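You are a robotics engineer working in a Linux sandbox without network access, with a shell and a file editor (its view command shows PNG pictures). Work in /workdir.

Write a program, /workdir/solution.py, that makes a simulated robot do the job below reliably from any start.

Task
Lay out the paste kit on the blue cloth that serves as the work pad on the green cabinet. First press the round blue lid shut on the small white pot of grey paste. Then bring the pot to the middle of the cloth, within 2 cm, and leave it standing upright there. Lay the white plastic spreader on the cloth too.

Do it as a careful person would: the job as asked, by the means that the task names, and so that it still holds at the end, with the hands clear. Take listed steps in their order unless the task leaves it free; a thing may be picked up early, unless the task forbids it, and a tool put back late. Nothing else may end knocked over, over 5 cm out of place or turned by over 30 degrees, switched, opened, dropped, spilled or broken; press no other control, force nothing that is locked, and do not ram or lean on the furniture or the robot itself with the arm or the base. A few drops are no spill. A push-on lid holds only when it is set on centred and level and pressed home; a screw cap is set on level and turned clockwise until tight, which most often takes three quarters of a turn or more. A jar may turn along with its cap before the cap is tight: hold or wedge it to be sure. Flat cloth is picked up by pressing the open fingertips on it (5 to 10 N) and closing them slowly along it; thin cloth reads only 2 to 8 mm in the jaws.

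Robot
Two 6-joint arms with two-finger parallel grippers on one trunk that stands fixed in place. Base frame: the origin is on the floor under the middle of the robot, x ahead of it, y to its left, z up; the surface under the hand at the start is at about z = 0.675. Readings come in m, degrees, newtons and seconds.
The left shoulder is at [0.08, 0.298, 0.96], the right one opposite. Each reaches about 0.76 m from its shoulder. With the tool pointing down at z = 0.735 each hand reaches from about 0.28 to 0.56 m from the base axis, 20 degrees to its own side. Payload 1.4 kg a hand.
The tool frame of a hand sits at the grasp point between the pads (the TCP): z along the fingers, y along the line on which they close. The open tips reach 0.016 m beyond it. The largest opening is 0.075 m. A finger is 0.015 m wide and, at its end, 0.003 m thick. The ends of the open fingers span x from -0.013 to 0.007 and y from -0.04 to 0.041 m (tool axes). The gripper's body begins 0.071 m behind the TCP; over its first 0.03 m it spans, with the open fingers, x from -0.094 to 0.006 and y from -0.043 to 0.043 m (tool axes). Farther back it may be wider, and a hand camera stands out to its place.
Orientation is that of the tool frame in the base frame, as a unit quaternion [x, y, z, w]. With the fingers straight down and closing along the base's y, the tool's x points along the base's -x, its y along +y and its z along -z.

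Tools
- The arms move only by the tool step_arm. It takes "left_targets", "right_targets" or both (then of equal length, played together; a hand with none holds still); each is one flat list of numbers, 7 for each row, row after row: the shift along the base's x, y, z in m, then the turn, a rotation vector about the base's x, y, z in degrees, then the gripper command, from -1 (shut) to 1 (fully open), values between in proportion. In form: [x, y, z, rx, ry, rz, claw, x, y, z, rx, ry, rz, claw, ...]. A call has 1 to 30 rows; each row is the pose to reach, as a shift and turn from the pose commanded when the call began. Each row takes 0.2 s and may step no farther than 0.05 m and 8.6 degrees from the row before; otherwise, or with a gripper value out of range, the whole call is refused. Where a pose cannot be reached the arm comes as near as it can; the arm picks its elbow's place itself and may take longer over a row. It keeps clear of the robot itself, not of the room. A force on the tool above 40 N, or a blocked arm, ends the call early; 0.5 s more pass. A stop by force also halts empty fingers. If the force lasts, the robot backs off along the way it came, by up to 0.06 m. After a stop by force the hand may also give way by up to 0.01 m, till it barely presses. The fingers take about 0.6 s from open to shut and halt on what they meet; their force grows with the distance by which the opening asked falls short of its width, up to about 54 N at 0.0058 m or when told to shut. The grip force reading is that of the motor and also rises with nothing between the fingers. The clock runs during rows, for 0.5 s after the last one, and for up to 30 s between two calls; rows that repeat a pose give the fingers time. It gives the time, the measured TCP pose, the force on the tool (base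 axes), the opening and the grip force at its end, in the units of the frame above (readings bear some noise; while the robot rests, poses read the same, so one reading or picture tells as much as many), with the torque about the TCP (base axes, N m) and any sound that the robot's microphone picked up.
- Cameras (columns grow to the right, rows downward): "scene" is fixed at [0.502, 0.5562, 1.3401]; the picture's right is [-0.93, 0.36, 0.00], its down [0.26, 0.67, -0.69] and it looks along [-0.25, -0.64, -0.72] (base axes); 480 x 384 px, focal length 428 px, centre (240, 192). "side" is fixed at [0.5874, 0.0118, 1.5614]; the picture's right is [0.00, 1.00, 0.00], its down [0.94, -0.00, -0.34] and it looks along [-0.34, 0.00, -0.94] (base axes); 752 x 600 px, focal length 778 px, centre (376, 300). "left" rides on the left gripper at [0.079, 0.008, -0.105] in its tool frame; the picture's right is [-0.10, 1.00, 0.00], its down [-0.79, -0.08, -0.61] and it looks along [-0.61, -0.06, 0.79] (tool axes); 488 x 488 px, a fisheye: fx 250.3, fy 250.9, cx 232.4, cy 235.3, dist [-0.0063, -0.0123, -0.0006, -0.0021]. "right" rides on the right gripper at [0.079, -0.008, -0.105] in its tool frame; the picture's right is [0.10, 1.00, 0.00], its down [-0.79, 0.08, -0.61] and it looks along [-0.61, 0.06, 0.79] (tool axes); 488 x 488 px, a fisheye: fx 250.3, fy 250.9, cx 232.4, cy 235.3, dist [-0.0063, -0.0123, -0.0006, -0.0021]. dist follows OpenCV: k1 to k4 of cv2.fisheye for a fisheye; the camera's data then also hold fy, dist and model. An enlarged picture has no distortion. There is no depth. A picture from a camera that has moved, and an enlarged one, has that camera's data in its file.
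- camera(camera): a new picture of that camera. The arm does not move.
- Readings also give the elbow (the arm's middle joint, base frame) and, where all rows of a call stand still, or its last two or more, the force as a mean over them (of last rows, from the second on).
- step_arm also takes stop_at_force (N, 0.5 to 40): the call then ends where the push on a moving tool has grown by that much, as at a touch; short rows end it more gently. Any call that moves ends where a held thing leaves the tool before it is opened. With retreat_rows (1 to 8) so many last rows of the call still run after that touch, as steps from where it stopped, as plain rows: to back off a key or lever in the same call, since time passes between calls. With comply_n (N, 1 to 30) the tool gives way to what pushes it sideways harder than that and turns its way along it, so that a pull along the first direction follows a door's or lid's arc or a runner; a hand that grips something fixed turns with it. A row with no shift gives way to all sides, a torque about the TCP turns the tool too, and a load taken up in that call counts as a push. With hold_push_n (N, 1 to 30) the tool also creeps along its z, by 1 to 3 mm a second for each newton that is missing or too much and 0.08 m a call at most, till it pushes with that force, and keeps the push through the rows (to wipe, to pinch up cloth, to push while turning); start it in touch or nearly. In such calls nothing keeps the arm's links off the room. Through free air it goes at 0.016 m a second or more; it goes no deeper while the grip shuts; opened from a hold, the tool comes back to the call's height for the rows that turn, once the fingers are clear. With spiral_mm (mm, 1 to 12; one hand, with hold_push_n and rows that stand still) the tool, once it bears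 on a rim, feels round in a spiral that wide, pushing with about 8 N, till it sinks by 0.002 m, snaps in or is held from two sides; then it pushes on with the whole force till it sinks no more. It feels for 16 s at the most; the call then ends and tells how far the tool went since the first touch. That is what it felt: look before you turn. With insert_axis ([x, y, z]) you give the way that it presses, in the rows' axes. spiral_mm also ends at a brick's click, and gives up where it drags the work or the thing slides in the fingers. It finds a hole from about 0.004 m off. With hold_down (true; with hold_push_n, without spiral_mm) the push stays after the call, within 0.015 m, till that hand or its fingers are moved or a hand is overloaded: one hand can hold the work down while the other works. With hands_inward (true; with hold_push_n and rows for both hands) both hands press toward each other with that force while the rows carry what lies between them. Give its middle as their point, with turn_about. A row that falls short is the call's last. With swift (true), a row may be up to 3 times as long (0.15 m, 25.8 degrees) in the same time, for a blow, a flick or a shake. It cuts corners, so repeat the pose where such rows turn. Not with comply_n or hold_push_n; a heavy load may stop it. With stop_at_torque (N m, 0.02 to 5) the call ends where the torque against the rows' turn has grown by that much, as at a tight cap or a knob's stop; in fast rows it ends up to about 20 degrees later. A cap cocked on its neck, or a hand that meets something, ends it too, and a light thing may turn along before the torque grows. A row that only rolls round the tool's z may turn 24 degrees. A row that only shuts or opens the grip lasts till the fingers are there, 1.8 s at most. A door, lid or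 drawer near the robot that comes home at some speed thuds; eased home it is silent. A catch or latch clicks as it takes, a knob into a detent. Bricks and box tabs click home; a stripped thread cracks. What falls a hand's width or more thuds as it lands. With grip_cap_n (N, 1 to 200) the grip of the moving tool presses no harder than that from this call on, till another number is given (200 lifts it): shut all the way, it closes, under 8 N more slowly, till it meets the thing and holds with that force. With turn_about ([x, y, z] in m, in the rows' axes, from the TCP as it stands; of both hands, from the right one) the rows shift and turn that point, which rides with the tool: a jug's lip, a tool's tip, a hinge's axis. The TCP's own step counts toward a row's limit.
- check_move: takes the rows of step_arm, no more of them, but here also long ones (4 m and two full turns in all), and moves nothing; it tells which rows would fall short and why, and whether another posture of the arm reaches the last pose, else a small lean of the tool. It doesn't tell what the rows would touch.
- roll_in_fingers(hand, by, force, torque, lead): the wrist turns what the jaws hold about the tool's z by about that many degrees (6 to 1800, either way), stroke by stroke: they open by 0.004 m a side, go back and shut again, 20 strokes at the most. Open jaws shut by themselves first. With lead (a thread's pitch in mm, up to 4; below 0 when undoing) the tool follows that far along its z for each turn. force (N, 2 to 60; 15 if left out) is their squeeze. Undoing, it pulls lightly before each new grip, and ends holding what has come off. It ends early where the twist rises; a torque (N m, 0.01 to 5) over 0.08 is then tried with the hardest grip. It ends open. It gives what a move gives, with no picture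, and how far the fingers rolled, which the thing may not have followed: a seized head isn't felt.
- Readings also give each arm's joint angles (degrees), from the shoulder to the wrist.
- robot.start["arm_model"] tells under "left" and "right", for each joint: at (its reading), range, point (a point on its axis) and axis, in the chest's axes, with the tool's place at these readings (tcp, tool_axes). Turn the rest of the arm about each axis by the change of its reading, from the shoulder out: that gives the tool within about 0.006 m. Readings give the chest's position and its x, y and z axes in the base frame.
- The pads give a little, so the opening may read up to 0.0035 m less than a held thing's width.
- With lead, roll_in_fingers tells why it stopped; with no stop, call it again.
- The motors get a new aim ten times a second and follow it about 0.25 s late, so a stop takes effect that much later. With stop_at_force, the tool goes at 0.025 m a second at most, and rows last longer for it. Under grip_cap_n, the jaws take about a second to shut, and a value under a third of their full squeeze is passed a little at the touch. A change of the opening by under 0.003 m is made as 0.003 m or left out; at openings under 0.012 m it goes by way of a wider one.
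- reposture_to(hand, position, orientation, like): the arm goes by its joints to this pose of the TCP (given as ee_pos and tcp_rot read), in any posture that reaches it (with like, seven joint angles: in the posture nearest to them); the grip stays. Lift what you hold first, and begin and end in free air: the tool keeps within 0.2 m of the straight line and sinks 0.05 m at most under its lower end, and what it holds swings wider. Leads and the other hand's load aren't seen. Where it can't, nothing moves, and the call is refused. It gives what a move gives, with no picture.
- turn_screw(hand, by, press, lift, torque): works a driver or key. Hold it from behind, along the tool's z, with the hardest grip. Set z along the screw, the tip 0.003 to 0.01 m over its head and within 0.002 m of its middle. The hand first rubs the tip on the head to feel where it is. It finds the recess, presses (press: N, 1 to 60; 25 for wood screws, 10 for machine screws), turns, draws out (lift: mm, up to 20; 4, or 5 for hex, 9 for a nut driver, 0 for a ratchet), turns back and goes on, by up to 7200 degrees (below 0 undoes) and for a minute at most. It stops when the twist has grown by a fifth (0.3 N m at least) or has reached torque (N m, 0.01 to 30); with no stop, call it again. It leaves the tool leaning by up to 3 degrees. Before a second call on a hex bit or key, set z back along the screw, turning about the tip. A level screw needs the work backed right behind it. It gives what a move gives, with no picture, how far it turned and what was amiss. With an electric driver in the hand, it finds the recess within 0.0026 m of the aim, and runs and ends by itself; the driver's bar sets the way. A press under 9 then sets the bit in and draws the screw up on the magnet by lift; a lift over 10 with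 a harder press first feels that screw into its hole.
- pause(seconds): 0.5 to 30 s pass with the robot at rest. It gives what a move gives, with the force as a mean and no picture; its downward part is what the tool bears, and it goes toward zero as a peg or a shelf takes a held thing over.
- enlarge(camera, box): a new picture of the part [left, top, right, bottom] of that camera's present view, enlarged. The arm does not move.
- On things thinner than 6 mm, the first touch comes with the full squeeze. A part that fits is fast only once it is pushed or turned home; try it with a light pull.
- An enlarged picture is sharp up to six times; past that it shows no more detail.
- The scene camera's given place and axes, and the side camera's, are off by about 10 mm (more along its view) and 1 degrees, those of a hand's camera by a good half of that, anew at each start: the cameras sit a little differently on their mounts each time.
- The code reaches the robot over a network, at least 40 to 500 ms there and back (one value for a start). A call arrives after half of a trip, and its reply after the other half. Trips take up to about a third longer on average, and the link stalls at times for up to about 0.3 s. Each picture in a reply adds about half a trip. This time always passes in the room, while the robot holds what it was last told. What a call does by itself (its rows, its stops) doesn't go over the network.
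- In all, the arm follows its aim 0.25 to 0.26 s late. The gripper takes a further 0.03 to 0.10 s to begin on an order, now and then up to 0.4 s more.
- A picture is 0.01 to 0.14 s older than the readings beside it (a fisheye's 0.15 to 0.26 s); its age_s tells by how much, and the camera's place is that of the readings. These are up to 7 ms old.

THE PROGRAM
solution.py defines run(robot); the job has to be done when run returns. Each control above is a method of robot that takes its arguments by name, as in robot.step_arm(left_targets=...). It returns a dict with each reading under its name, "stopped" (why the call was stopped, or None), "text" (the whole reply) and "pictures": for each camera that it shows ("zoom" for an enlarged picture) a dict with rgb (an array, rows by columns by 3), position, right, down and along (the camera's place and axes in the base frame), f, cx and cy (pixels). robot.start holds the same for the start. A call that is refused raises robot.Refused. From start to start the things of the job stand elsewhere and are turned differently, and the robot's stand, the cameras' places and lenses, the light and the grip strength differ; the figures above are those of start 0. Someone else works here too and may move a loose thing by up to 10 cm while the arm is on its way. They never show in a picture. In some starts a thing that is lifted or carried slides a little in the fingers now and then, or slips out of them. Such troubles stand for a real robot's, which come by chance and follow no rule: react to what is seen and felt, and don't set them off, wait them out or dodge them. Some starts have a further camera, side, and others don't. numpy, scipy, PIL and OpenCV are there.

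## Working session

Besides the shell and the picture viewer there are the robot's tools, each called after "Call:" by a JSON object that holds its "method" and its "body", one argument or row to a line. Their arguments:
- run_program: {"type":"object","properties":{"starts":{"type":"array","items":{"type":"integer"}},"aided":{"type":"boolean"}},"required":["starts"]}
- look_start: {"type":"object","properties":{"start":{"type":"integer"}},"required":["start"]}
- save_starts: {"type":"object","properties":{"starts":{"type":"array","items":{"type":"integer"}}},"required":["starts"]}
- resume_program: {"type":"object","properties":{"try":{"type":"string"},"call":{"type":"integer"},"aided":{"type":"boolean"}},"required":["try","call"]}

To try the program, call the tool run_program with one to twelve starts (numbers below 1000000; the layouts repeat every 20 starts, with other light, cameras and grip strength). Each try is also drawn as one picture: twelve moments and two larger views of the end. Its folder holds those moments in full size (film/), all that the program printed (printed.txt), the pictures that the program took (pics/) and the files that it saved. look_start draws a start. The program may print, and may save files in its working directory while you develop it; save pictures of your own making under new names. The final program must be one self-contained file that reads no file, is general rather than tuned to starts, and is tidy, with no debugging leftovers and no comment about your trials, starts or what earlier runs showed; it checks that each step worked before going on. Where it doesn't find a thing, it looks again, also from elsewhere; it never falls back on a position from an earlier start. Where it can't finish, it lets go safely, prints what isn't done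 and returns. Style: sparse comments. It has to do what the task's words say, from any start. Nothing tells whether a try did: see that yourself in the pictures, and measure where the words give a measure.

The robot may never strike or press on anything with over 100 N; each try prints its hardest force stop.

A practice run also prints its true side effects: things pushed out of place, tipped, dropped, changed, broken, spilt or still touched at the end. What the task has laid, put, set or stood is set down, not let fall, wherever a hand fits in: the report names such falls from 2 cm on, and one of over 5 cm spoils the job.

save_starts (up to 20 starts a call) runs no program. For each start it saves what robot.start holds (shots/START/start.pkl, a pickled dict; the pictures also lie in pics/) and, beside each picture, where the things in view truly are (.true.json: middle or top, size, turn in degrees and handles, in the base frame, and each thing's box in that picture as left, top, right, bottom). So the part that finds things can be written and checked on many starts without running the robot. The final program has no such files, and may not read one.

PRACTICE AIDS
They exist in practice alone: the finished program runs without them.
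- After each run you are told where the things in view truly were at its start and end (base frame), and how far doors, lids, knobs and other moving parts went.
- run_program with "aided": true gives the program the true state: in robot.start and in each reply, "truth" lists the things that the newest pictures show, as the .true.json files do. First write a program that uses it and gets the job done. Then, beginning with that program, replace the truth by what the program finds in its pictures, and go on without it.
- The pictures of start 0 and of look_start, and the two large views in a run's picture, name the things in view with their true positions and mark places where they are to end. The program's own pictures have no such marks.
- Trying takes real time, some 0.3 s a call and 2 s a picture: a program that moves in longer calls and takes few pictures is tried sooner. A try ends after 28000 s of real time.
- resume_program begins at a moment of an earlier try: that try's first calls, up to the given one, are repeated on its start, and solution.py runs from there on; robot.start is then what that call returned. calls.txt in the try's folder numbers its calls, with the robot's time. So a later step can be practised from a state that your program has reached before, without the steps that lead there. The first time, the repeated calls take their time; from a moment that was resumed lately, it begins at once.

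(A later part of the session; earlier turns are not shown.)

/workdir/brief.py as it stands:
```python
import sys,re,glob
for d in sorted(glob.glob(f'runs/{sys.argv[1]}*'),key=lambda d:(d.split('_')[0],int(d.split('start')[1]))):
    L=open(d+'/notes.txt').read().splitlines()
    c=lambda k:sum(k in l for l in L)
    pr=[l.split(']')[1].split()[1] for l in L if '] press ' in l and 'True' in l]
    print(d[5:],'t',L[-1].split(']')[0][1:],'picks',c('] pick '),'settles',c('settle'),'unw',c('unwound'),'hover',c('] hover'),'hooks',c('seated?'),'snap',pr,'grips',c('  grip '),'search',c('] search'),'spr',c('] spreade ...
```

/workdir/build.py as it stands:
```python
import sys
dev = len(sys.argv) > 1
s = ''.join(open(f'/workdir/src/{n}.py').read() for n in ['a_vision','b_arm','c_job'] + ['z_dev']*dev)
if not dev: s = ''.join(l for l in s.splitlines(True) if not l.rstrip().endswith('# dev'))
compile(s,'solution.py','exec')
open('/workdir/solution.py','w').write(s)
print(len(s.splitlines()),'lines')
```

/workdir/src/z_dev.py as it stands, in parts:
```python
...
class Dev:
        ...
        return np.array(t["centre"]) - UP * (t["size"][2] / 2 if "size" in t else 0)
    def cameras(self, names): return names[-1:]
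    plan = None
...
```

```bash
cd /workdir && python3 brief.py 021 | cut -c1-140; for s in 115 131; do echo == $s; grep "survey\|anchor\|pick\|measure\|search" runs/021_start$s/notes.txt | sed 's/\[nan nan nan\]//g; s/true//g' | cut -c1-120 | sed -n '1,44p'; done
```

```text
021_start112 t 67 113.8 picks 2 settles 11 unw 0 hover 2 hooks 1 snap ['12'] grips 2 search 3 spr 2 surv 3 notips 1 TROUBLE [] []
021_start113 t 88 156.1 picks 4 settles 12 unw 0 hover 2 hooks 1 snap ['9'] grips 3 search 3 spr 2 surv 4 notips 1 TROUBLE [] []
021_start114 t 66 124.3 picks 2 settles 8 unw 0 hover 2 hooks 1 snap ['9'] grips 2 search 3 spr 3 surv 3 notips 2 TROUBLE [] []
021_start115 t 129 211.3 picks 5 settles 14 unw 0 hover 2 hooks 1 snap ['9'] grips 3 search 3 spr 3 surv 23 notips 0 TROUBLE [] []
021_start116 t 77 118.4 picks 3 settles 11 unw 0 hover 3 hooks 1 snap ['9'] grips 2 search 4 spr 3 surv 3 notips 1 TROUBLE [] []
021_start117 t 70 118.6 picks 3 settles 8 unw 0 hover 3 hooks 1 snap ['12'] grips 2 search 3 spr 2 surv 3 notips 3 TROUBLE [] []
021_start118 t 74 108.0 picks 3 settles 14 unw 1 hover 3 hooks 1 snap ['12'] grips 2 search 3 spr 2 surv 3 notips 0 TROUBLE [] []
021_start119 t 68 106.5 picks 2 settles 12 unw 0 hover 2 hooks 1 snap ['9'] grips 2 search 3 spr 3 surv 3 notips 0 TROUBLE [] []
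021_start124 t 104 154.6 picks 6 settles 22 unw 1 hover 2 hooks 1 snap ['9'] grips 3 search 3 spr 2 surv 4 notips 0 TROUBLE [] []
021_start126 t 98 186.5 picks 6 settles 14 unw 0 hover 2 hooks 1 snap ['15'] grips 3 search 3 spr 2 surv 4 notips 1 TROUBLE [] []
021_start130 t 69 127.4 picks 2 settles 12 unw 0 hover 2 hooks 1 snap ['9'] grips 2 search 3 spr 2 surv 3 notips 1 TROUBLE [] []
021_start131 t 98 168.0 picks 6 settles 14 unw 1 hover 2 hooks 1 snap ['12'] grips 3 search 3 spr 2 surv 4 notips 0 TROUBLE [] []
== 115
[3 6.5] survey 1 lid [   5.1 -238.5    4. ] 0.047  
[5 6.5] survey 3 lid [  30.2 -224.     4. ] 0.0479  
[7 11.0] survey 4 lid [  40.1 -230.2    4. ] 0.0283  
[9 14.0] survey 5 lid [  39.2 -233.3    4. ] 0.22  
[11 17.4] survey 6 lid [  39.8 -231.7    4. ] 0.77  
[13 21.6] search pot [0.547 0.24  0.675] 
[15 25.9]   measure lid  [-0.7  2.7] [1.  0.7] from near [-20.    9.3  -2.5]
[15 25.9] pick lid 21 None [ 21.1  -6.8 -47.5]  
[17 27.6]   measure lid  [0.375 0.182] [1. 1.] from near [ 0.913  0.025 -0.302]
[17 27.6] pick lid 21 None [ -0.2   1.5 -48.9]  
[19 30.9]   measure lid  [-0.46   0.075] [0.935 0.935] from near [-0.028  0.492 -0.039]
[19 30.9] pick lid 21 0 [-0.275 -0.096 -0.271]  
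[19 30.9] anchor lid [18.6 -6.5  0. ] cloth off 
[23 37.6]   measure pot  [-0.     0.032] [0.875 0.   ] from near [-29.6   5.6  -2.5]
[25 39.8]   measure pot  [0.001 0.04 ] [1. 1.] from near [ 0.5  2.3 -0.2]
[47 77.1]   measure shut pot  [ 0.536 -0.023] [0.871 0.871] from near [ 0.  -2.4 -6.1]
[49 82.4] survey 1 shut pot [-18.9 -19.4   0. ] 0.0472  
[50 82.4] survey 2 shut pot [  1.4 -28.5   0. ] 0.0423  
[51 82.4] survey 3 shut pot [-6.6 -7.8  0. ] 0.0484  
[53 86.9] survey 4 shut pot [ -9.5 -15.5   0. ] 0.0272  
[55 89.8] survey 5 shut pot [ -8.8 -23.2   0. ] 0.212  
[60 100.1] survey 7 shut pot [-15.7 -16.7   0. ] 0.87  
[60 100.1] anchor shut pot [12.3 -9.2  0. ] cloth off 
[62 104.5]   measure shut pot  [3.9 2.6] [0.843 0.843] from near [-6.4  1.  -1.7]
[62 104.5] pick shut pot 15 None [  8.8   1.  -49.1]  
[65 109.1]   measure shut pot  [ 0.084 -0.219] [0.693 0.693 0.693 0.186 0.243 0.693 0.693 0.693 0.229 0.693 0.221 0.171
[65 109.1] pick shut pot 15 0 [0.2 0.9 1.2]  
[65 109.1] anchor shut pot [12.3  4.6 -0. ] cloth off 
[80 131.7]   measure shut pot  [0.169 0.03 ] [0.836 0.836] from near [-2.7  1.8  2.9]
[83 137.4] survey 1 shut pot [-8.5 -1.4  0. ] 0.0459  
[84 137.4] survey 2 shut pot [10.  -9.8  0. ] 0.0425  
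[85 137.4] survey 3 shut pot [-3.6  5.4  0. ] 0.043  
[87 141.9] survey 4 shut pot [-0.9  3.1  0. ] 0.0272  
[89 144.8] survey 5 shut pot [-0.4 -5.2  0. ] 0.221  
[91 148.2] survey 6 shut pot [1.2 8.3 0. ] 0.81  
[91 148.2] anchor shut pot [  3.6 -20.2  -0. ] cloth off 
[93 152.3] search spreader [0.358 0.266 0.675] 
[118 194.2] search spreader [0.529 0.015 0.677] 
[121 200.5] survey 1 shut pot [-8.3 -1.5  0. ] 0.0457  
[122 200.5] survey 2 shut pot [ 10.4 -10.6   0. ] 0.0425  
[123 200.5] survey 3 shut pot [-2.1  5.2  0. ] 0.0425  
[125 205.0] survey 4 shut pot [-0.5  3.3  0. ] 0.0277  
[127 208.0] survey 5 shut pot [ 0.1 -4.9  0. ] 0.217  
[129 211.3] survey 6 shut pot [-0.5  8.1  0. ] 0.84  
== 131
[3 5.1] survey 1 lid [   9.7 -237.3    4. ] 0.248  
[4 5.1] search pot [0.543 0.161 0.675] 
[6 10.0]   measure lid  [-4.   2.3] [1. 0.] from near [-28.6  19.4 -10.4]
[6 10.0] pick lid 25 None [ 24.7 -18.2 -42.6]  
[9 13.0]   measure lid  [0.171 0.045] [1. 1.] from near [ 0.311  0.412 -0.611]
[9 13.0] pick lid 21 None [ -0.3  -0.7 -51.2]  
[11 16.2]   measure lid  [-0.51   0.051] [1. 1.] from near [-0.045  0.7    0.304]
[11 16.2] pick lid 21 0 [-0.4  0.6 -1.1]  
[11 16.2] anchor lid [ 24.2 -18.    0. ] cloth off 
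[15 23.2]   measure pot  [-0.004  0.002] [0.896 0.   ] from near [-24.    6.8  -6.2]
[17 25.2]   measure pot  [-0.002 -0.006] [1. 1.] from near [-0.149 -0.347  0.041]
[39 64.1]   measure shut pot  [ 0.788 -0.444] [0.879 0.879] from near [-2.7  0.3 -7.6]
[41 70.1] survey 1 shut pot [ 11.7 -21.8   0. ] 0.248  
[41 70.1] anchor shut pot [ 20.7 -22.6   0. ] cloth off 
[43 74.5]   measure shut pot  [ 0.3 -2. ] [0.85 0.  ] from near [ -6.6 -27.7  -8.5]
[43 74.5] pick shut pot 15 None [  6.7  24.7 -42.6]  
[46 77.5]   measure shut pot  [ 0.138 -0.118] [0.821 0.821] from near [ 1.2 -1.7 -0.1]
[46 77.5] pick shut pot 15 None [  0.3   1.2 -50.3]  
[48 80.8]   measure shut pot  [ 0.245 -0.338] [0.686 0.693 0.693 0.693 0.693 0.693 0.693 0.693 0.207 0.693 0.693 0.686
[48 80.8] pick shut pot 15 0 [-0.214 -0.669  0.287]  
[48 80.8] anchor shut pot [ 5.  25.7  0. ] cloth off 
[63 103.5]   measure shut pot  [ 0.202 -0.289] [0.836 0.836] from near [-0.  -0.5  2.8]
[66 109.0] survey 1 shut pot [ 1.7 -1.3  0. ] 0.245  
[66 109.0] anchor shut pot [27.5  2.3  0. ] cloth off 
[67 109.0] search spreader [0.37  0.168 0.675] 
[95 161.3] search spreader [ 0.524 -0.029  0.683] 
[98 168.0] survey 1 shut pot [ 1.9 -1.2  0. ] 0.246  
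[98 168.0] anchor shut pot [27.5  2.3  0. ] cloth off 
```

```bash
cd /workdir && sed -i 's/def cameras(self, names): return names\[-1:\]$/def cameras(self, names): return names/' src/z_dev.py && python3 build.py && grep -n "#" solution.py && grep -n "open(\|pickle\|truth\|dev\b" solution.py | grep -v "arm.open\|def open"; md5sum solution.py; cp solution.py final_candidate.py
```

```text
1102 lines
79:# ---------------------------------------------------------------- pictures
366:# ---------------------------------------------------------------- arms
669:# ---------------------------------------------------------------- the job
709:    # ---- looking
796:    # ---- handling
907:    # ---- first step: the lid
967:        # A hand that leans at the wrist rises or sinks, unread, as its pitch changes.
1004:    # ---- second step: the pot
1031:    # ---- third step: the spreader
88eb91d404d87c366962fb1671029eaa  solution.py
```

Call:
{"method": "run_program", "body": {
  "starts": [3200,4321,5642,6763,7884,8905,10026,21147,32268,43389]
}}

```text
start 3200: the program ran to its end; ended at 116 s after 71 calls; force stops 0; side effects: none; picture: runs/022_start3200/film.png
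truly, at the start (base frame, m): thermal paste pot middle [0.523, 0.227, 0.685], turned 38.0 degrees; microfibre cloth middle [0.451, -0.061, 0.678], its own corners [[0.286, 0.108, 0.678], [0.283, -0.215, 0.679], [0.606, -0.223, 0.678], [0.608, 0.1, 0.68]], 100% lying open; plastic paste spreader middle [0.35, 0.161, 0.678], turned 69.0 degrees; paste pot lid middle [0.44, 0.17, 0.68], turned -90.0 degrees; copper heat sink middle [0.635, 0.241, 0.68], turned -90.0 degrees; charge button middle [0.715, 0.195, 0.707], slid to -0.0 (shut 0.0, open 0.002); battery charger middle [0.747, 0.275, 0.69], turned -90.0 degrees; laptop processor middle [0.677, -0.091, 0.761], turned -90.0 degrees; wireless card middle [0.681, 0.006, 0.761], turned -90.0 degrees; top left small parts cabinet drawer middle [0.715, 0.006, 0.923], slid to 0.0 (shut 0.0, open 0.125); top second small parts cabinet drawer middle [0.715, -0.091, 0.923], slid to 0.0 (shut 0.0, open 0.125)
truly, at the end (base frame, m): thermal paste pot middle [0.458, -0.056, 0.69], turned 6.0 degrees; microfibre cloth middle [0.451, -0.061, 0.678], its own corners [[0.286, 0.108, 0.678], [0.283, -0.215, 0.679], [0.606, -0.223, 0.678], [0.608, 0.1, 0.68]], 100% lying open; plastic paste spreader middle [0.509, 0.01, 0.683], turned 145.0 degrees; paste pot lid middle [0.458, -0.056, 0.698], turned -113.0 degrees; top right small parts cabinet drawer middle [0.715, -0.285, 0.923], slid to 0.0 (shut 0.0, open 0.125); second right small parts cabinet drawer middle [0.715, -0.285, 0.85], slid to 0.0 (shut 0.0, open 0.125); copper heat sink middle [0.635, 0.241, 0.68], turned -90.0 degrees; top third small parts cabinet drawer middle [0.715, -0.188, 0.923], slid to 0.0 (shut 0.0, open 0.125); third right small parts cabinet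 drawer middle [0.715, -0.285, 0.777], slid to 0.0 (shut 0.0, open 0.125); second third small parts cabinet drawer middle [0.715, -0.188, 0.85], slid to 0.0 (shut 0.0, open 0.125); third third small parts cabinet drawer middle [0.715, -0.188, 0.777], slid to 0.0 (shut 0.0, open 0.125)
truly, parts that move: charge button slides from 0 (shut) to 2 (open) mm: -0 at the start, -0 to -0 on the way, -0 at the end; top left small parts cabinet drawer slides from 0 (shut) to 125 (open) mm: 0 at the start, 0 to 0 on the way, 0 at the end; top second small parts cabinet drawer slides from 0 (shut) to 125 (open) mm: 0 at the start, 0 to 0 on the way, 0 at the end; top right small parts cabinet drawer slides from 0 (shut) to 125 (open) mm: 0 at the start, 0 to 0 on the way, 0 at the end; second right small parts cabinet drawer slides from 0 (shut) to 125 (open) mm: 0 at the start, 0 to 0 on the way, 0 at the end; top third small parts cabinet drawer slides from 0 (shut) to 125 (open) mm: 0 at the start, 0 to 0 on the way, 0 at the end; second third small parts cabinet drawer slides from 0 (shut) to 125 (open) mm: 0 at the start, 0 to 0 on the way, 0 at the end; third right small parts cabinet drawer slides from 0 (shut) to 125 (open) mm: 0 at the start, 0 to 0 on the way, 0 at the end
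Done.

start 4321: the program ran to its end; ended at 111 s after 68 calls; force stops 0; side effects: none; picture: runs/022_start4321/film.png
truly, at the start (base frame, m): thermal paste pot middle [0.553, 0.172, 0.685], turned 99.0 degrees; microfibre cloth middle [0.501, -0.111, 0.678], its own corners [[0.336, 0.058, 0.678], [0.333, -0.265, 0.679], [0.656, -0.273, 0.678], [0.658, 0.05, 0.68]], 100% lying open; plastic paste spreader middle [0.362, 0.146, 0.678], turned -38.0 degrees; paste pot lid middle [0.49, 0.12, 0.68], turned -90.0 degrees; copper heat sink middle [0.685, 0.191, 0.68], turned -90.0 degrees
truly, at the end (base frame, m): thermal paste pot middle [0.499, -0.108, 0.69], turned 70.0 degrees; microfibre cloth middle [0.501, -0.111, 0.678], its own corners [[0.336, 0.058, 0.678], [0.333, -0.265, 0.679], [0.656, -0.273, 0.678], [0.658, 0.05, 0.68]], 100% lying open; plastic paste spreader middle [0.514, -0.028, 0.683], turned -38.0 degrees; paste pot lid middle [0.499, -0.108, 0.698], turned -110.0 degrees; top right small parts cabinet drawer middle [0.765, -0.335, 0.923], slid to 0.0 (shut 0.0, open 0.125); second right small parts cabinet drawer middle [0.765, -0.335, 0.85], slid to 0.0 (shut 0.0, open 0.125); top third small parts cabinet drawer middle [0.765, -0.238, 0.923], slid to 0.0 (shut 0.0, open 0.125)
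truly, parts that move: top right small parts cabinet drawer slides from 0 (shut) to 125 (open) mm: 0 at the start, 0 to 0 on the way, 0 at the end; second right small parts cabinet drawer slides from 0 (shut) to 125 (open) mm: 0 at the start, 0 to 0 on the way, 0 at the end; bottom left small parts cabinet drawer slides from 0 (shut) to 125 (open) mm: 0 at the start, 0 to 0 on the way, 0 at the end; third left small parts cabinet drawer slides from 0 (shut) to 125 (open) mm: 0 at the start, 0 to 0 on the way, 0 at the end; second left small parts cabinet drawer slides from 0 (shut) to 125 (open) mm: 0 at the start, 0 to 0 on the way, 0 at the end; top left small parts cabinet drawer slides from 0 (shut) to 125 (open) mm: 0 at the start, 0 to 0 on the way, 0 at the end; bottom second small parts cabinet drawer slides from 0 (shut) to 125 (open) mm: 0 at the start, 0 to 0 on the way, 0 at the end; charge button slides from 0 (shut) to 2 (open) mm: -0 at the start, -0 to -0 on the way, -0 at the end
Done.

start 5642: the program ran to its end; ended at 113 s after 71 calls; force stops 0; side effects: none; picture: runs/022_start5642/film.png
truly, at the start (base frame, m): thermal paste pot middle [0.478, 0.239, 0.685], turned -167.0 degrees; microfibre cloth middle [0.451, -0.061, 0.678], its own corners [[0.286, 0.108, 0.678], [0.283, -0.215, 0.679], [0.606, -0.223, 0.678], [0.608, 0.1, 0.68]], 100% lying open; plastic paste spreader middle [0.312, 0.257, 0.678], turned -127.0 degrees; paste pot lid middle [0.44, 0.17, 0.68], turned -90.0 degrees; copper heat sink middle [0.635, 0.241, 0.68], turned -90.0 degrees; laptop processor middle [0.676, -0.092, 0.761], turned -90.0 degrees; wireless card middle [0.681, 0.005, 0.761], turned -90.0 degrees; second second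 small parts cabinet drawer middle [0.715, -0.092, 0.85], slid to 0.0 (shut 0.0, open 0.125); top second small parts cabinet drawer middle [0.715, -0.092, 0.923], slid to 0.0 (shut 0.0, open 0.125); second left small parts cabinet drawer middle [0.715, 0.005, 0.85], slid to 0.0 (shut 0.0, open 0.125); top left small parts cabinet drawer middle [0.715, 0.005, 0.923], slid to 0.0 (shut 0.0, open 0.125); charge button middle [0.715, 0.195, 0.707], slid to -0.0 (shut 0.0, open 0.002); third second small parts cabinet drawer middle [0.715, -0.092, 0.777], slid to 0.0 (shut 0.0, open 0.125); third left small parts cabinet drawer middle [0.715, 0.005, 0.777], slid to 0.0 (shut 0.0, open 0.125); second third small parts cabinet drawer middle [0.715, -0.189, 0.85], slid to 0.0 (shut 0.0, open 0.125); top third small parts cabinet drawer middle [0.715, -0.189, 0.923], slid to 0.0 (shut 0.0, open 0.125)
truly, at the end (base frame, m): thermal paste pot middle [0.455, -0.065, 0.69], turned 155.0 degrees; microfibre cloth middle [0.451, -0.061, 0.678], its own corners [[0.286, 0.108, 0.678], [0.283, -0.215, 0.679], [0.606, -0.223, 0.678], [0.608, 0.1, 0.68]], 100% lying open; plastic paste spreader middle [0.487, 0.009, 0.683], turned 146.0 degrees; paste pot lid middle [0.455, -0.065, 0.698], turned -114.0 degrees; top right small parts cabinet drawer middle [0.715, -0.286, 0.923], slid to 0.0 (shut 0.0, open 0.125); second right small parts cabinet drawer middle [0.715, -0.286, 0.85], slid to 0.0 (shut 0.0, open 0.125); copper heat sink middle [0.635, 0.241, 0.68], turned -90.0 degrees; top third small parts cabinet drawer middle [0.715, -0.189, 0.923], slid to 0.0 (shut 0.0, open 0.125); second third small parts cabinet drawer middle [0.715, -0.189, 0.85], slid to 0.0 (shut 0.0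, open 0.125); third right small parts cabinet drawer middle [0.715, -0.286, 0.777], slid to 0.0 (shut 0.0, open 0.125); third third small parts cabinet drawer middle [0.715, -0.189, 0.777], slid to 0.0 (shut 0.0, open 0.125)
truly, parts that move: second second small parts cabinet drawer slides from 0 (shut) to 125 (open) mm: 0 at the start, 0 to 0 on the way, 0 at the end; top second small parts cabinet drawer slides from 0 (shut) to 125 (open) mm: 0 at the start, 0 to 0 on the way, 0 at the end; second left small parts cabinet drawer slides from 0 (shut) to 125 (open) mm: 0 at the start, 0 to 0 on the way, 0 at the end; top left small parts cabinet drawer slides from 0 (shut) to 125 (open) mm: 0 at the start, 0 to 0 on the way, 0 at the end; charge button slides from 0 (shut) to 2 (open) mm: -0 at the start, -0 to -0 on the way, -0 at the end; third second small parts cabinet drawer slides from 0 (shut) to 125 (open) mm: 0 at the start, 0 to 0 on the way, 0 at the end; third left small parts cabinet drawer slides from 0 (shut) to 125 (open) mm: 0 at the start, 0 to 0 on the way, 0 at the end; second third small parts cabinet drawer slides from 0 (shut) to 125 (open) mm: 0 at the start, 0 to 0 on the way, 0 at the end
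Done.

start 6763: the program ran to its end; ended at 103 s after 66 calls; force stops 0; side effects: none; picture: runs/022_start6763/film.png
truly, at the start (base frame, m): thermal paste pot middle [0.534, 0.258, 0.685], turned -52.0 degrees; microfibre cloth middle [0.451, -0.061, 0.678], its own corners [[0.286, 0.108, 0.678], [0.283, -0.215, 0.679], [0.606, -0.223, 0.678], [0.608, 0.1, 0.68]], 100% lying open; plastic paste spreader middle [0.353, 0.166, 0.678], turned 101.0 degrees; paste pot lid middle [0.44, 0.17, 0.68], turned -90.0 degrees; top second small parts cabinet drawer middle [0.715, -0.091, 0.923], slid to 0.0 (shut 0.0, open 0.125); second second small parts cabinet drawer middle [0.715, -0.091, 0.85], slid to 0.0 (shut 0.0, open 0.125); top left small parts cabinet drawer middle [0.715, 0.006, 0.923], slid to 0.0 (shut 0.0, open 0.125); top third small parts cabinet drawer middle [0.715, -0.188, 0.923], slid to 0.0 (shut 0.0, open 0.125); wireless card middle [0.681, 0.006, 0.761], turned -90.0 degrees; second left small parts cabinet drawer middle [0.715, 0.006, 0.85], slid to 0.0 (shut 0.0, open 0.125); second third small parts cabinet drawer middle [0.715, -0.188, 0.85], slid to 0.0 (shut 0.0, open 0.125); third second small parts cabinet drawer middle [0.715, -0.091, 0.777], slid to 0.0 (shut 0.0, open 0.125); third left small parts cabinet drawer middle [0.715, 0.006, 0.777], slid to 0.0 (shut 0.0, open 0.125); third third small parts cabinet drawer middle [0.715, -0.188, 0.777], slid to 0.0 (shut 0.0, open 0.125); top right small parts cabinet drawer middle [0.715, -0.285, 0.923], slid to 0.0 (shut 0.0, open 0.125); wireless card middle [0.716, 0.006, 0.761], turned -90.0 degrees
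truly, at the end (base frame, m): thermal paste pot middle [0.451, -0.063, 0.69], turned -88.0 degrees; microfibre cloth middle [0.45, -0.061, 0.678], its own corners [[0.286, 0.109, 0.678], [0.283, -0.215, 0.679], [0.606, -0.223, 0.678], [0.607, 0.1, 0.68]], 100% lying open; plastic paste spreader middle [0.495, 0.008, 0.683], turned 150.0 degrees; paste pot lid middle [0.451, -0.063, 0.698], turned -114.0 degrees; top right small parts cabinet drawer middle [0.715, -0.285, 0.923], slid to 0.0 (shut 0.0, open 0.125); second right small parts cabinet drawer middle [0.715, -0.285, 0.85], slid to 0.0 (shut 0.0, open 0.125); copper heat sink middle [0.635, 0.241, 0.68], turned -90.0 degrees; top third small parts cabinet drawer middle [0.715, -0.188, 0.923], slid to 0.0 (shut 0.0, open 0.125); second third small parts cabinet drawer middle [0.715, -0.188, 0.85], slid to 0.0 (shut 0.0, open 0.125); third right small parts cabinet drawer middle [0.715, -0.285, 0.777], slid to 0.0 (shut 0.0, open 0.125); third third small parts cabinet drawer middle [0.715, -0.188, 0.777], slid to 0.0 (shut 0.0, open 0.125)
truly, parts that move: top second small parts cabinet drawer slides from 0 (shut) to 125 (open) mm: 0 at the start, 0 to 0 on the way, 0 at the end; second second small parts cabinet drawer slides from 0 (shut) to 125 (open) mm: 0 at the start, 0 to 0 on the way, 0 at the end; top left small parts cabinet drawer slides from 0 (shut) to 125 (open) mm: 0 at the start, 0 to 0 on the way, 0 at the end; top third small parts cabinet drawer slides from 0 (shut) to 125 (open) mm: 0 at the start, 0 to 0 on the way, 0 at the end; second left small parts cabinet drawer slides from 0 (shut) to 125 (open) mm: 0 at the start, 0 to 0 on the way, 0 at the end; second third small parts cabinet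 drawer slides from 0 (shut) to 125 (open) mm: 0 at the start, 0 to 0 on the way, 0 at the end; third second small parts cabinet drawer slides from 0 (shut) to 125 (open) mm: 0 at the start, 0 to 0 on the way, 0 at the end; third left small parts cabinet drawer slides from 0 (shut) to 125 (open) mm: 0 at the start, 0 to 0 on the way, 0 at the end
Done.

start 7884: the program ran to its end; ended at 290 s after 184 calls; force stops 0; side effects: none; picture: runs/022_start7884/film.png
truly, at the start (base frame, m): thermal paste pot middle [0.611, 0.115, 0.685], turned 58.0 degrees; microfibre cloth middle [0.551, -0.161, 0.678], its own corners [[0.386, 0.008, 0.678], [0.383, -0.315, 0.679], [0.706, -0.323, 0.678], [0.708, 0.0, 0.68]], 100% lying open; plastic paste spreader middle [0.402, 0.115, 0.678], turned -101.0 degrees; paste pot lid middle [0.54, 0.07, 0.68], turned -90.0 degrees; wireless card middle [0.78, -0.095, 0.761], turned -90.0 degrees; top second small parts cabinet drawer middle [0.815, -0.192, 0.923], slid to 0.0 (shut 0.0, open 0.125); top left small parts cabinet drawer middle [0.815, -0.095, 0.923], slid to 0.0 (shut 0.0, open 0.125); second second small parts cabinet drawer middle [0.815, -0.192, 0.85], slid to 0.0 (shut 0.0, open 0.125)
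truly, at the end (base frame, m): thermal paste pot middle [0.611, 0.115, 0.685], turned 58.0 degrees; microfibre cloth middle [0.551, -0.161, 0.678], its own corners [[0.386, 0.008, 0.678], [0.383, -0.315, 0.679], [0.706, -0.323, 0.678], [0.708, 0.0, 0.68]], 100% lying open; plastic paste spreader middle [0.402, 0.115, 0.678], turned -101.0 degrees; paste pot lid middle [0.559, 0.061, 0.68], turned -92.0 degrees
truly, parts that move: top second small parts cabinet drawer slides from 0 (shut) to 125 (open) mm: 0 at the start, 0 to 0 on the way, 0 at the end; top left small parts cabinet drawer slides from 0 (shut) to 125 (open) mm: 0 at the start, 0 to 0 on the way, 0 at the end; second second small parts cabinet drawer slides from 0 (shut) to 125 (open) mm: 0 at the start, 0 to 0 on the way, 0 at the end; charge button slides from 0 (shut) to 2 (open) mm: -0 at the start, -0 to -0 on the way, -0 at the end; third left small parts cabinet drawer slides from 0 (shut) to 125 (open) mm: 0 at the start, 0 to 0 on the way, 0 at the end; bottom left small parts cabinet drawer slides from 0 (shut) to 125 (open) mm: 0 at the start, 0 to 0 on the way, 0 at the end; second left small parts cabinet drawer slides from 0 (shut) to 125 (open) mm: 0 at the start, 0 to 0 on the way, 0 at the end; third second small parts cabinet drawer slides from 0 (shut) to 125 (open) mm: 0 at the start, 0 to 0 on the way, 0 at the end
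Trouble: the lid does not sit in the fingers as it should
Trouble: the lid does not sit in the fingers as it should
Trouble: the lid does not sit in the fingers as it should
Trouble: the lid does not sit in the fingers as it should
Trouble: the lid does not sit in the fingers as it should
Trouble: the lid does not sit in the fingers as it should
Trouble: the lid does not sit in the fingers as it should
Not done: press the lid shut; stand the pot on the middle of the cloth; lay the spreader on the cloth; check the pot's place

start 8905: the program ran to its end; ended at 145 s after 70 calls; force stops 0; side effects: none; picture: runs/022_start8905/film.png
truly, at the start (base frame, m): thermal paste pot middle [0.521, 0.257, 0.685], turned -67.0 degrees; microfibre cloth middle [0.451, -0.061, 0.678], its own corners [[0.286, 0.108, 0.678], [0.283, -0.215, 0.679], [0.606, -0.223, 0.678], [0.608, 0.1, 0.68]], 100% lying open; plastic paste spreader middle [0.352, 0.262, 0.678], turned -123.0 degrees; paste pot lid middle [0.44, 0.17, 0.68], turned -90.0 degrees; copper heat sink middle [0.635, 0.241, 0.68], turned -90.0 degrees; top left small parts cabinet drawer middle [0.715, 0.005, 0.923], slid to 0.0 (shut 0.0, open 0.125); top second small parts cabinet drawer middle [0.715, -0.092, 0.923], slid to 0.0 (shut 0.0, open 0.125); charge button middle [0.715, 0.195, 0.707], slid to -0.0 (shut 0.0, open 0.002)
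truly, at the end (base frame, m): thermal paste pot middle [0.457, -0.057, 0.69], turned -106.0 degrees; microfibre cloth middle [0.451, -0.061, 0.678], its own corners [[0.286, 0.109, 0.678], [0.283, -0.215, 0.679], [0.606, -0.223, 0.678], [0.608, 0.1, 0.68]], 100% lying open; plastic paste spreader middle [0.507, 0.009, 0.683], turned 146.0 degrees; paste pot lid middle [0.457, -0.057, 0.698], turned -113.0 degrees; top right small parts cabinet drawer middle [0.715, -0.286, 0.923], slid to 0.0 (shut 0.0, open 0.125); second right small parts cabinet drawer middle [0.715, -0.286, 0.85], slid to 0.0 (shut 0.0, open 0.125); copper heat sink middle [0.635, 0.241, 0.68], turned -90.0 degrees; top third small parts cabinet drawer middle [0.715, -0.189, 0.923], slid to 0.0 (shut 0.0, open 0.125); third right small parts cabinet drawer middle [0.715, -0.286, 0.777], slid to 0.0 (shut 0.0, open 0.125); second third small parts cabinet drawer middle [0.715, -0.189, 0.85], slid to 0.0 (shut 0.0, open 0.125); third third small parts cabinet drawer middle [0.715, -0.189, 0.777], slid to 0.0 (shut 0.0, open 0.125)
truly, parts that move: top left small parts cabinet drawer slides from 0 (shut) to 125 (open) mm: 0 at the start, 0 to 0 on the way, 0 at the end; top second small parts cabinet drawer slides from 0 (shut) to 125 (open) mm: 0 at the start, 0 to 0 on the way, 0 at the end; charge button slides from 0 (shut) to 2 (open) mm: -0 at the start, -0 to -0 on the way, -0 at the end; top right small parts cabinet drawer slides from 0 (shut) to 125 (open) mm: 0 at the start, 0 to 0 on the way, 0 at the end; second right small parts cabinet drawer slides from 0 (shut) to 125 (open) mm: 0 at the start, 0 to 0 on the way, 0 at the end; top third small parts cabinet drawer slides from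 0 (shut) to 125 (open) mm: 0 at the start, 0 to 0 on the way, 0 at the end; second third small parts cabinet drawer slides from 0 (shut) to 125 (open) mm: 0 at the start, 0 to 0 on the way, 0 at the end; third right small parts cabinet drawer slides from 0 (shut) to 125 (open) mm: 0 at the start, 0 to 0 on the way, 0 at the end
Done.

start 10026: the program ran to its end; ended at 167 s after 106 calls; force stops 0; side effects: none; picture: runs/022_start10026/film.png
truly, at the start (base frame, m): thermal paste pot middle [0.62, 0.179, 0.685], turned -65.0 degrees; microfibre cloth middle [0.551, -0.111, 0.678], its own corners [[0.386, 0.058, 0.678], [0.383, -0.265, 0.679], [0.706, -0.273, 0.678], [0.708, 0.05, 0.68]], 100% lying open; plastic paste spreader middle [0.418, 0.171, 0.678], turned -101.0 degrees; paste pot lid middle [0.54, 0.12, 0.68], turned -90.0 degrees; laptop processor middle [0.777, -0.141, 0.761], turned -90.0 degrees; wireless card middle [0.78, -0.044, 0.761], turned -90.0 degrees; top second small parts cabinet drawer middle [0.815, -0.141, 0.923], slid to 0.0 (shut 0.0, open 0.125); second second small parts cabinet drawer middle [0.815, -0.141, 0.85], slid to 0.0 (shut 0.0, open 0.125); top left small parts cabinet drawer middle [0.815, -0.044, 0.923], slid to 0.0 (shut 0.0, open 0.125); second left small parts cabinet drawer middle [0.815, -0.044, 0.85], slid to 0.0 (shut 0.0, open 0.125)
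truly, at the end (base frame, m): thermal paste pot middle [0.549, -0.112, 0.69], turned -110.0 degrees; microfibre cloth middle [0.551, -0.111, 0.678], its own corners [[0.386, 0.058, 0.678], [0.383, -0.265, 0.679], [0.706, -0.273, 0.678], [0.708, 0.05, 0.68]], 100% lying open; plastic paste spreader middle [0.527, 0.008, 0.683], turned -31.0 degrees; paste pot lid middle [0.549, -0.112, 0.698], turned -112.0 degrees
truly, parts that move: top second small parts cabinet drawer slides from 0 (shut) to 125 (open) mm: 0 at the start, 0 to 0 on the way, 0 at the end; second second small parts cabinet drawer slides from 0 (shut) to 125 (open) mm: 0 at the start, 0 to 0 on the way, 0 at the end; top left small parts cabinet drawer slides from 0 (shut) to 125 (open) mm: 0 at the start, 0 to 0 on the way, 0 at the end; second left small parts cabinet drawer slides from 0 (shut) to 125 (open) mm: 0 at the start, 0 to 0 on the way, 0 at the end; charge button slides from 0 (shut) to 2 (open) mm: -0 at the start, -0 to -0 on the way, -0 at the end; bottom left small parts cabinet drawer slides from 0 (shut) to 125 (open) mm: 0 at the start, 0 to 0 on the way, 0 at the end; third left small parts cabinet drawer slides from 0 (shut) to 125 (open) mm: 0 at the start, 0 to 0 on the way, 0 at the end; bottom second small parts cabinet drawer slides from 0 (shut) to 125 (open) mm: 0 at the start, 0 to 0 on the way, 0 at the end
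Done.

start 21147: the program ran to its end; ended at 117 s after 76 calls; force stops 0; side effects: none; picture: runs/022_start21147/film.png
truly, at the start (base frame, m): thermal paste pot middle [0.519, 0.174, 0.685], turned -110.0 degrees; microfibre cloth middle [0.451, -0.111, 0.678], its own corners [[0.286, 0.058, 0.678], [0.283, -0.265, 0.679], [0.606, -0.273, 0.678], [0.608, 0.05, 0.68]], 100% lying open; plastic paste spreader middle [0.314, 0.151, 0.678], turned -152.0 degrees; paste pot lid middle [0.44, 0.12, 0.68], turned -90.0 degrees; copper heat sink middle [0.635, 0.191, 0.68], turned -90.0 degrees; laptop processor middle [0.676, -0.142, 0.761], turned -90.0 degrees; wireless card middle [0.68, -0.045, 0.761], turned -90.0 degrees; top left small parts cabinet drawer middle [0.715, -0.045, 0.923], slid to 0.0 (shut 0.0, open 0.125); top second small parts cabinet drawer middle [0.715, -0.142, 0.923], slid to 0.0 (shut 0.0, open 0.125); second left small parts cabinet drawer middle [0.715, -0.045, 0.85], slid to 0.0 (shut 0.0, open 0.125); second second small parts cabinet drawer middle [0.715, -0.142, 0.85], slid to 0.0 (shut 0.0, open 0.125); charge button middle [0.715, 0.145, 0.707], slid to -0.0 (shut 0.0, open 0.002); top third small parts cabinet drawer middle [0.715, -0.239, 0.923], slid to 0.0 (shut 0.0, open 0.125); third left small parts cabinet drawer middle [0.715, -0.045, 0.777], slid to 0.0 (shut 0.0, open 0.125); third second small parts cabinet drawer middle [0.715, -0.142, 0.777], slid to 0.0 (shut 0.0, open 0.125); second third small parts cabinet drawer middle [0.715, -0.239, 0.85], slid to 0.0 (shut 0.0, open 0.125)
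truly, at the end (base frame, m): thermal paste pot middle [0.455, -0.112, 0.69], turned -140.0 degrees; microfibre cloth middle [0.45, -0.111, 0.678], its own corners [[0.286, 0.059, 0.678], [0.283, -0.265, 0.679], [0.606, -0.273, 0.678], [0.607, 0.049, 0.68]], 100% lying open; plastic paste spreader middle [0.494, -0.042, 0.683], turned 139.0 degrees; paste pot lid middle [0.455, -0.112, 0.698], turned -110.0 degrees; top right small parts cabinet drawer middle [0.715, -0.336, 0.923], slid to 0.0 (shut 0.0, open 0.125); second right small parts cabinet drawer middle [0.715, -0.336, 0.85], slid to 0.0 (shut 0.0, open 0.125); top third small parts cabinet drawer middle [0.715, -0.239, 0.923], slid to 0.0 (shut 0.0, open 0.125); second third small parts cabinet drawer middle [0.715, -0.239, 0.85], slid to 0.0 (shut 0.0, open 0.125); third right small parts cabinet drawer middle [0.715, -0.336, 0.777], slid to 0.0 (shut 0.0, open 0.125); copper heat sink middle [0.635, 0.191, 0.68], turned -90.0 degrees; third third small parts cabinet drawer middle [0.715, -0.239, 0.777], slid to 0.0 (shut 0.0, open 0.125); top second small parts cabinet drawer middle [0.715, -0.142, 0.923], slid to 0.0 (shut 0.0, open 0.125); laptop processor middle [0.676, -0.142, 0.761], turned -90.0 degrees; second second small parts cabinet drawer middle [0.715, -0.142, 0.85], slid to 0.0 (shut 0.0, open 0.125)
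truly, parts that move: top left small parts cabinet drawer slides from 0 (shut) to 125 (open) mm: 0 at the start, 0 to 0 on the way, 0 at the end; top second small parts cabinet drawer slides from 0 (shut) to 125 (open) mm: 0 at the start, 0 to 0 on the way, 0 at the end; second left small parts cabinet drawer slides from 0 (shut) to 125 (open) mm: 0 at the start, 0 to 0 on the way, 0 at the end; second second small parts cabinet drawer slides from 0 (shut) to 125 (open) mm: 0 at the start, 0 to 0 on the way, 0 at the end; charge button slides from 0 (shut) to 2 (open) mm: -0 at the start, -0 to -0 on the way, -0 at the end; top third small parts cabinet drawer slides from 0 (shut) to 125 (open) mm: 0 at the start, 0 to 0 on the way, 0 at the end; third left small parts cabinet drawer slides from 0 (shut) to 125 (open) mm: 0 at the start, 0 to 0 on the way, 0 at the end; third second small parts cabinet drawer slides from 0 (shut) to 125 (open) mm: 0 at the start, 0 to 0 on the way, 0 at the end
Done.

start 32268: the program ran to its end; ended at 119 s after 73 calls; force stops 0; side effects: none; picture: runs/022_start32268/film.png
truly, at the start (base frame, m): thermal paste pot middle [0.479, 0.209, 0.685], turned 46.0 degrees; microfibre cloth middle [0.451, -0.111, 0.678], its own corners [[0.286, 0.058, 0.678], [0.283, -0.265, 0.679], [0.606, -0.273, 0.678], [0.608, 0.05, 0.68]], 100% lying open; plastic paste spreader middle [0.348, 0.164, 0.678], turned 78.0 degrees; paste pot lid middle [0.44, 0.12, 0.68], turned -90.0 degrees; wireless card middle [0.68, -0.045, 0.761], turned -90.0 degrees; laptop processor middle [0.676, -0.142, 0.761], turned -90.0 degrees; top left small parts cabinet drawer middle [0.715, -0.045, 0.923], slid to 0.0 (shut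 0.0, open 0.125); second left small parts cabinet drawer middle [0.715, -0.045, 0.85], slid to 0.0 (shut 0.0, open 0.125); top second small parts cabinet drawer middle [0.715, -0.142, 0.923], slid to 0.0 (shut 0.0, open 0.125); second second small parts cabinet drawer middle [0.715, -0.142, 0.85], slid to 0.0 (shut 0.0, open 0.125); third left small parts cabinet drawer middle [0.715, -0.045, 0.777], slid to 0.0 (shut 0.0, open 0.125); third second small parts cabinet drawer middle [0.715, -0.142, 0.777], slid to 0.0 (shut 0.0, open 0.125); wireless card middle [0.716, -0.045, 0.761], turned -90.0 degrees; laptop processor middle [0.716, -0.142, 0.761], turned -90.0 degrees; top third small parts cabinet drawer middle [0.715, -0.239, 0.923], slid to 0.0 (shut 0.0, open 0.125); second third small parts cabinet drawer middle [0.715, -0.239, 0.85], slid to 0.0 (shut 0.0, open 0.125)
truly, at the end (base frame, m): thermal paste pot middle [0.457, -0.111, 0.69], turned 9.0 degrees; microfibre cloth middle [0.45, -0.111, 0.678], its own corners [[0.286, 0.058, 0.678], [0.283, -0.265, 0.679], [0.606, -0.273, 0.678], [0.607, 0.049, 0.68]], 100% lying open; plastic paste spreader middle [0.506, -0.045, 0.683], turned 142.0 degrees; paste pot lid middle [0.457, -0.111, 0.698], turned -111.0 degrees; top right small parts cabinet drawer middle [0.715, -0.336, 0.923], slid to 0.0 (shut 0.0, open 0.125); second right small parts cabinet drawer middle [0.715, -0.336, 0.85], slid to 0.0 (shut 0.0, open 0.125); top third small parts cabinet drawer middle [0.715, -0.239, 0.923], slid to 0.0 (shut 0.0, open 0.125); second third small parts cabinet drawer middle [0.715, -0.239, 0.85], slid to 0.0 (shut 0.0, open 0.125); third right small parts cabinet drawer middle [0.715, -0.336, 0.777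], slid to 0.0 (shut 0.0, open 0.125); copper heat sink middle [0.635, 0.191, 0.68], turned -90.0 degrees; third third small parts cabinet drawer middle [0.715, -0.239, 0.777], slid to 0.0 (shut 0.0, open 0.125); top second small parts cabinet drawer middle [0.715, -0.142, 0.923], slid to 0.0 (shut 0.0, open 0.125); laptop processor middle [0.676, -0.142, 0.761], turned -90.0 degrees; second second small parts cabinet drawer middle [0.715, -0.142, 0.85], slid to 0.0 (shut 0.0, open 0.125)
truly, parts that move: top left small parts cabinet drawer slides from 0 (shut) to 125 (open) mm: 0 at the start, 0 to 0 on the way, 0 at the end; second left small parts cabinet drawer slides from 0 (shut) to 125 (open) mm: 0 at the start, 0 to 0 on the way, 0 at the end; top second small parts cabinet drawer slides from 0 (shut) to 125 (open) mm: 0 at the start, 0 to 0 on the way, 0 at the end; second second small parts cabinet drawer slides from 0 (shut) to 125 (open) mm: 0 at the start, 0 to 0 on the way, 0 at the end; third left small parts cabinet drawer slides from 0 (shut) to 125 (open) mm: 0 at the start, 0 to 0 on the way, 0 at the end; third second small parts cabinet drawer slides from 0 (shut) to 125 (open) mm: 0 at the start, 0 to 0 on the way, 0 at the end; top third small parts cabinet drawer slides from 0 (shut) to 125 (open) mm: 0 at the start, 0 to 0 on the way, 0 at the end; second third small parts cabinet drawer slides from 0 (shut) to 125 (open) mm: 0 at the start, 0 to 0 on the way, 0 at the end
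Done.

start 43389: the program ran to its end; ended at 123 s after 74 calls; force stops 0; side effects: none; picture: runs/022_start43389/film.png
truly, at the start (base frame, m): thermal paste pot middle [0.528, 0.214, 0.685], turned -169.0 degrees; microfibre cloth middle [0.451, -0.061, 0.678], its own corners [[0.286, 0.108, 0.678], [0.283, -0.215, 0.679], [0.606, -0.223, 0.678], [0.608, 0.1, 0.68]], 100% lying open; plastic paste spreader middle [0.411, 0.263, 0.678], turned 62.0 degrees; paste pot lid middle [0.44, 0.17, 0.68], turned -90.0 degrees; copper heat sink middle [0.635, 0.241, 0.68], turned -90.0 degrees; charge button middle [0.715, 0.195, 0.707], slid to -0.0 (shut 0.0, open 0.002); wireless card middle [0.681, 0.006, 0.761], turned -90.0 degrees
truly, at the end (base frame, m): thermal paste pot middle [0.455, -0.057, 0.69], turned 156.0 degrees; microfibre cloth middle [0.45, -0.061, 0.678], its own corners [[0.286, 0.108, 0.678], [0.283, -0.215, 0.679], [0.606, -0.223, 0.678], [0.608, 0.099, 0.68]], 100% lying open; plastic paste spreader middle [0.484, 0.024, 0.683], turned -36.0 degrees; paste pot lid middle [0.455, -0.057, 0.698], turned -114.0 degrees; top right small parts cabinet drawer middle [0.715, -0.285, 0.923], slid to 0.0 (shut 0.0, open 0.125); second right small parts cabinet drawer middle [0.715, -0.285, 0.85], slid to 0.0 (shut 0.0, open 0.125); copper heat sink middle [0.635, 0.241, 0.68], turned -90.0 degrees; top third small parts cabinet drawer middle [0.715, -0.188, 0.923], slid to 0.0 (shut 0.0, open 0.125); second third small parts cabinet drawer middle [0.715, -0.188, 0.85], slid to 0.0 (shut 0.0, open 0.125); third right small parts cabinet drawer middle [0.715, -0.285, 0.777], slid to 0.0 (shut 0.0, open 0.125);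 third third small parts cabinet drawer middle [0.715, -0.188, 0.777], slid to 0.0 (shut 0.0, open 0.125)
truly, parts that move: charge button slides from 0 (shut) to 2 (open) mm: -0 at the start, -0 to -0 on the way, -0 at the end; top right small parts cabinet drawer slides from 0 (shut) to 125 (open) mm: 0 at the start, 0 to 0 on the way, 0 at the end; second right small parts cabinet drawer slides from 0 (shut) to 125 (open) mm: 0 at the start, 0 to 0 on the way, 0 at the end; top third small parts cabinet drawer slides from 0 (shut) to 125 (open) mm: 0 at the start, 0 to 0 on the way, 0 at the end; second third small parts cabinet drawer slides from 0 (shut) to 125 (open) mm: 0 at the start, 0 to 0 on the way, 0 at the end; third right small parts cabinet drawer slides from 0 (shut) to 125 (open) mm: 0 at the start, 0 to 0 on the way, 0 at the end; third third small parts cabinet drawer slides from 0 (shut) to 125 (open) mm: 0 at the start, 0 to 0 on the way, 0 at the end; third left small parts cabinet drawer slides from 0 (shut) to 125 (open) mm: 0 at the start, 0 to 0 on the way, 0 at the end
Done.
```

```bash
cd /workdir && ls runs/022_start7884/pics | grep png | head -20; cat rep.py; python3 build.py dev
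```

```text
000_left.png
000_right.png
000_scene.png
000_side.png
004_side.png
005_scene.png
006_side.png
009_zoom.png
011_zoom.png
016_zoom.png
034_side.png
035_scene.png
037_zoom.png
042_zoom.png
048_zoom.png
066_side.png
067_scene.png
069_zoom.png
073_zoom.png
078_zoom.png
"""helpers to replay logged pictures"""
import pickle,sys,glob
from solution import *
np.set_printoptions(precision=3,suppress=True,linewidth=200)
def load(run): return pickle.load(open(f'/workdir/runs/{run}/log.pkl','rb'))
def pics(log): return [(i,n,list(r['pictures'].values())[0]) for i,(n,k,r) in enumerate(log) if i and r.get('pictures')]
def show(items,cols=4,w=300):
    from mont import mont
    mont([np.ascontiguousarray(np.asarray(p['rgb'])[...,::-1]) for _,p in items],'/workdir/v/m.png',cols,w,[l for l,_ in items])
def arm_at(log,i,side,mount=None):
    class R: pass
    r=R();r.start=log[0][2];a=Arm(r,side)
    for n,k,rep in log[:i]:
        if side+'_ee_pos' in rep: a.take_in(rep)
    r.enlarge=r.camera=lambda **k: log[i][2]
    if mount is not None: a.mount=np.array(mount)
    return a
def tipmarks(a,view):
    im=view.rgb.copy();gap=a.pose.axes[:,1]*(a.width+0.003)
    for s in (1,-1):
        t=a.tip+s*gap/2;ray=sight_fingertip(view,t,a.pose.axes[:,2])
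        cv2.circle(im,tuple(int(x) for x in view.project(t)),2,(255,255,0),-1)
        if ray is not None: cv2.circle(im,tuple(int(x) for x in view.project(view.pos+ray*.1)),2,(255,0,0),-1)
    return {'rgb':im.clip(0,255).astype(np.uint8)}
dev.note=lambda *a:None
1211 lines
```

Call:
{"method": "run_program", "body": {
  "starts": [7884],
  "aided": true
}}

```text
start 7884: the program ran to its end; ended at 286 s after 180 calls; force stops 0; side effects: none; picture: runs/023_start7884/film.png
truly, at the start (base frame, m): thermal paste pot middle [0.611, 0.115, 0.685], turned 58.0 degrees; microfibre cloth middle [0.551, -0.161, 0.678], its own corners [[0.386, 0.008, 0.678], [0.383, -0.315, 0.679], [0.706, -0.323, 0.678], [0.708, 0.0, 0.68]], 100% lying open; plastic paste spreader middle [0.402, 0.115, 0.678], turned -101.0 degrees; paste pot lid middle [0.54, 0.07, 0.68], turned -90.0 degrees; wireless card middle [0.78, -0.095, 0.761], turned -90.0 degrees; top second small parts cabinet drawer middle [0.815, -0.192, 0.923], slid to 0.0 (shut 0.0, open 0.125); top left small parts cabinet drawer middle [0.815, -0.095, 0.923], slid to 0.0 (shut 0.0, open 0.125); second second small parts cabinet drawer middle [0.815, -0.192, 0.85], slid to 0.0 (shut 0.0, open 0.125)
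truly, at the end (base frame, m): thermal paste pot middle [0.611, 0.115, 0.685], turned 58.0 degrees; microfibre cloth middle [0.551, -0.161, 0.678], its own corners [[0.386, 0.008, 0.678], [0.383, -0.315, 0.679], [0.706, -0.323, 0.678], [0.708, 0.0, 0.68]], 100% lying open; plastic paste spreader middle [0.402, 0.115, 0.678], turned -101.0 degrees; paste pot lid middle [0.558, 0.062, 0.68], turned -95.0 degrees
truly, parts that move: top second small parts cabinet drawer slides from 0 (shut) to 125 (open) mm: 0 at the start, 0 to 0 on the way, 0 at the end; top left small parts cabinet drawer slides from 0 (shut) to 125 (open) mm: 0 at the start, 0 to 0 on the way, 0 at the end; second second small parts cabinet drawer slides from 0 (shut) to 125 (open) mm: 0 at the start, 0 to 0 on the way, 0 at the end; charge button slides from 0 (shut) to 2 (open) mm: -0 at the start, -0 to -0 on the way, -0 at the end; third left small parts cabinet drawer slides from 0 (shut) to 125 (open) mm: 0 at the start, 0 to 0 on the way, 0 at the end; bottom left small parts cabinet drawer slides from 0 (shut) to 125 (open) mm: 0 at the start, 0 to 0 on the way, 0 at the end; second left small parts cabinet drawer slides from 0 (shut) to 125 (open) mm: 0 at the start, 0 to 0 on the way, 0 at the end; third second small parts cabinet drawer slides from 0 (shut) to 125 (open) mm: 0 at the start, 0 to 0 on the way, 0 at the end
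Trouble: the lid does not sit in the fingers as it should
Trouble: the lid does not sit in the fingers as it should
Trouble: the lid does not sit in the fingers as it should
Trouble: the lid does not sit in the fingers as it should
Trouble: the lid does not sit in the fingers as it should
Trouble: the lid does not sit in the fingers as it should
Trouble: the lid does not sit in the fingers as it should
Not done: press the lid shut; stand the pot on the middle of the cloth; lay the spreader on the cloth; check the pot's place
```

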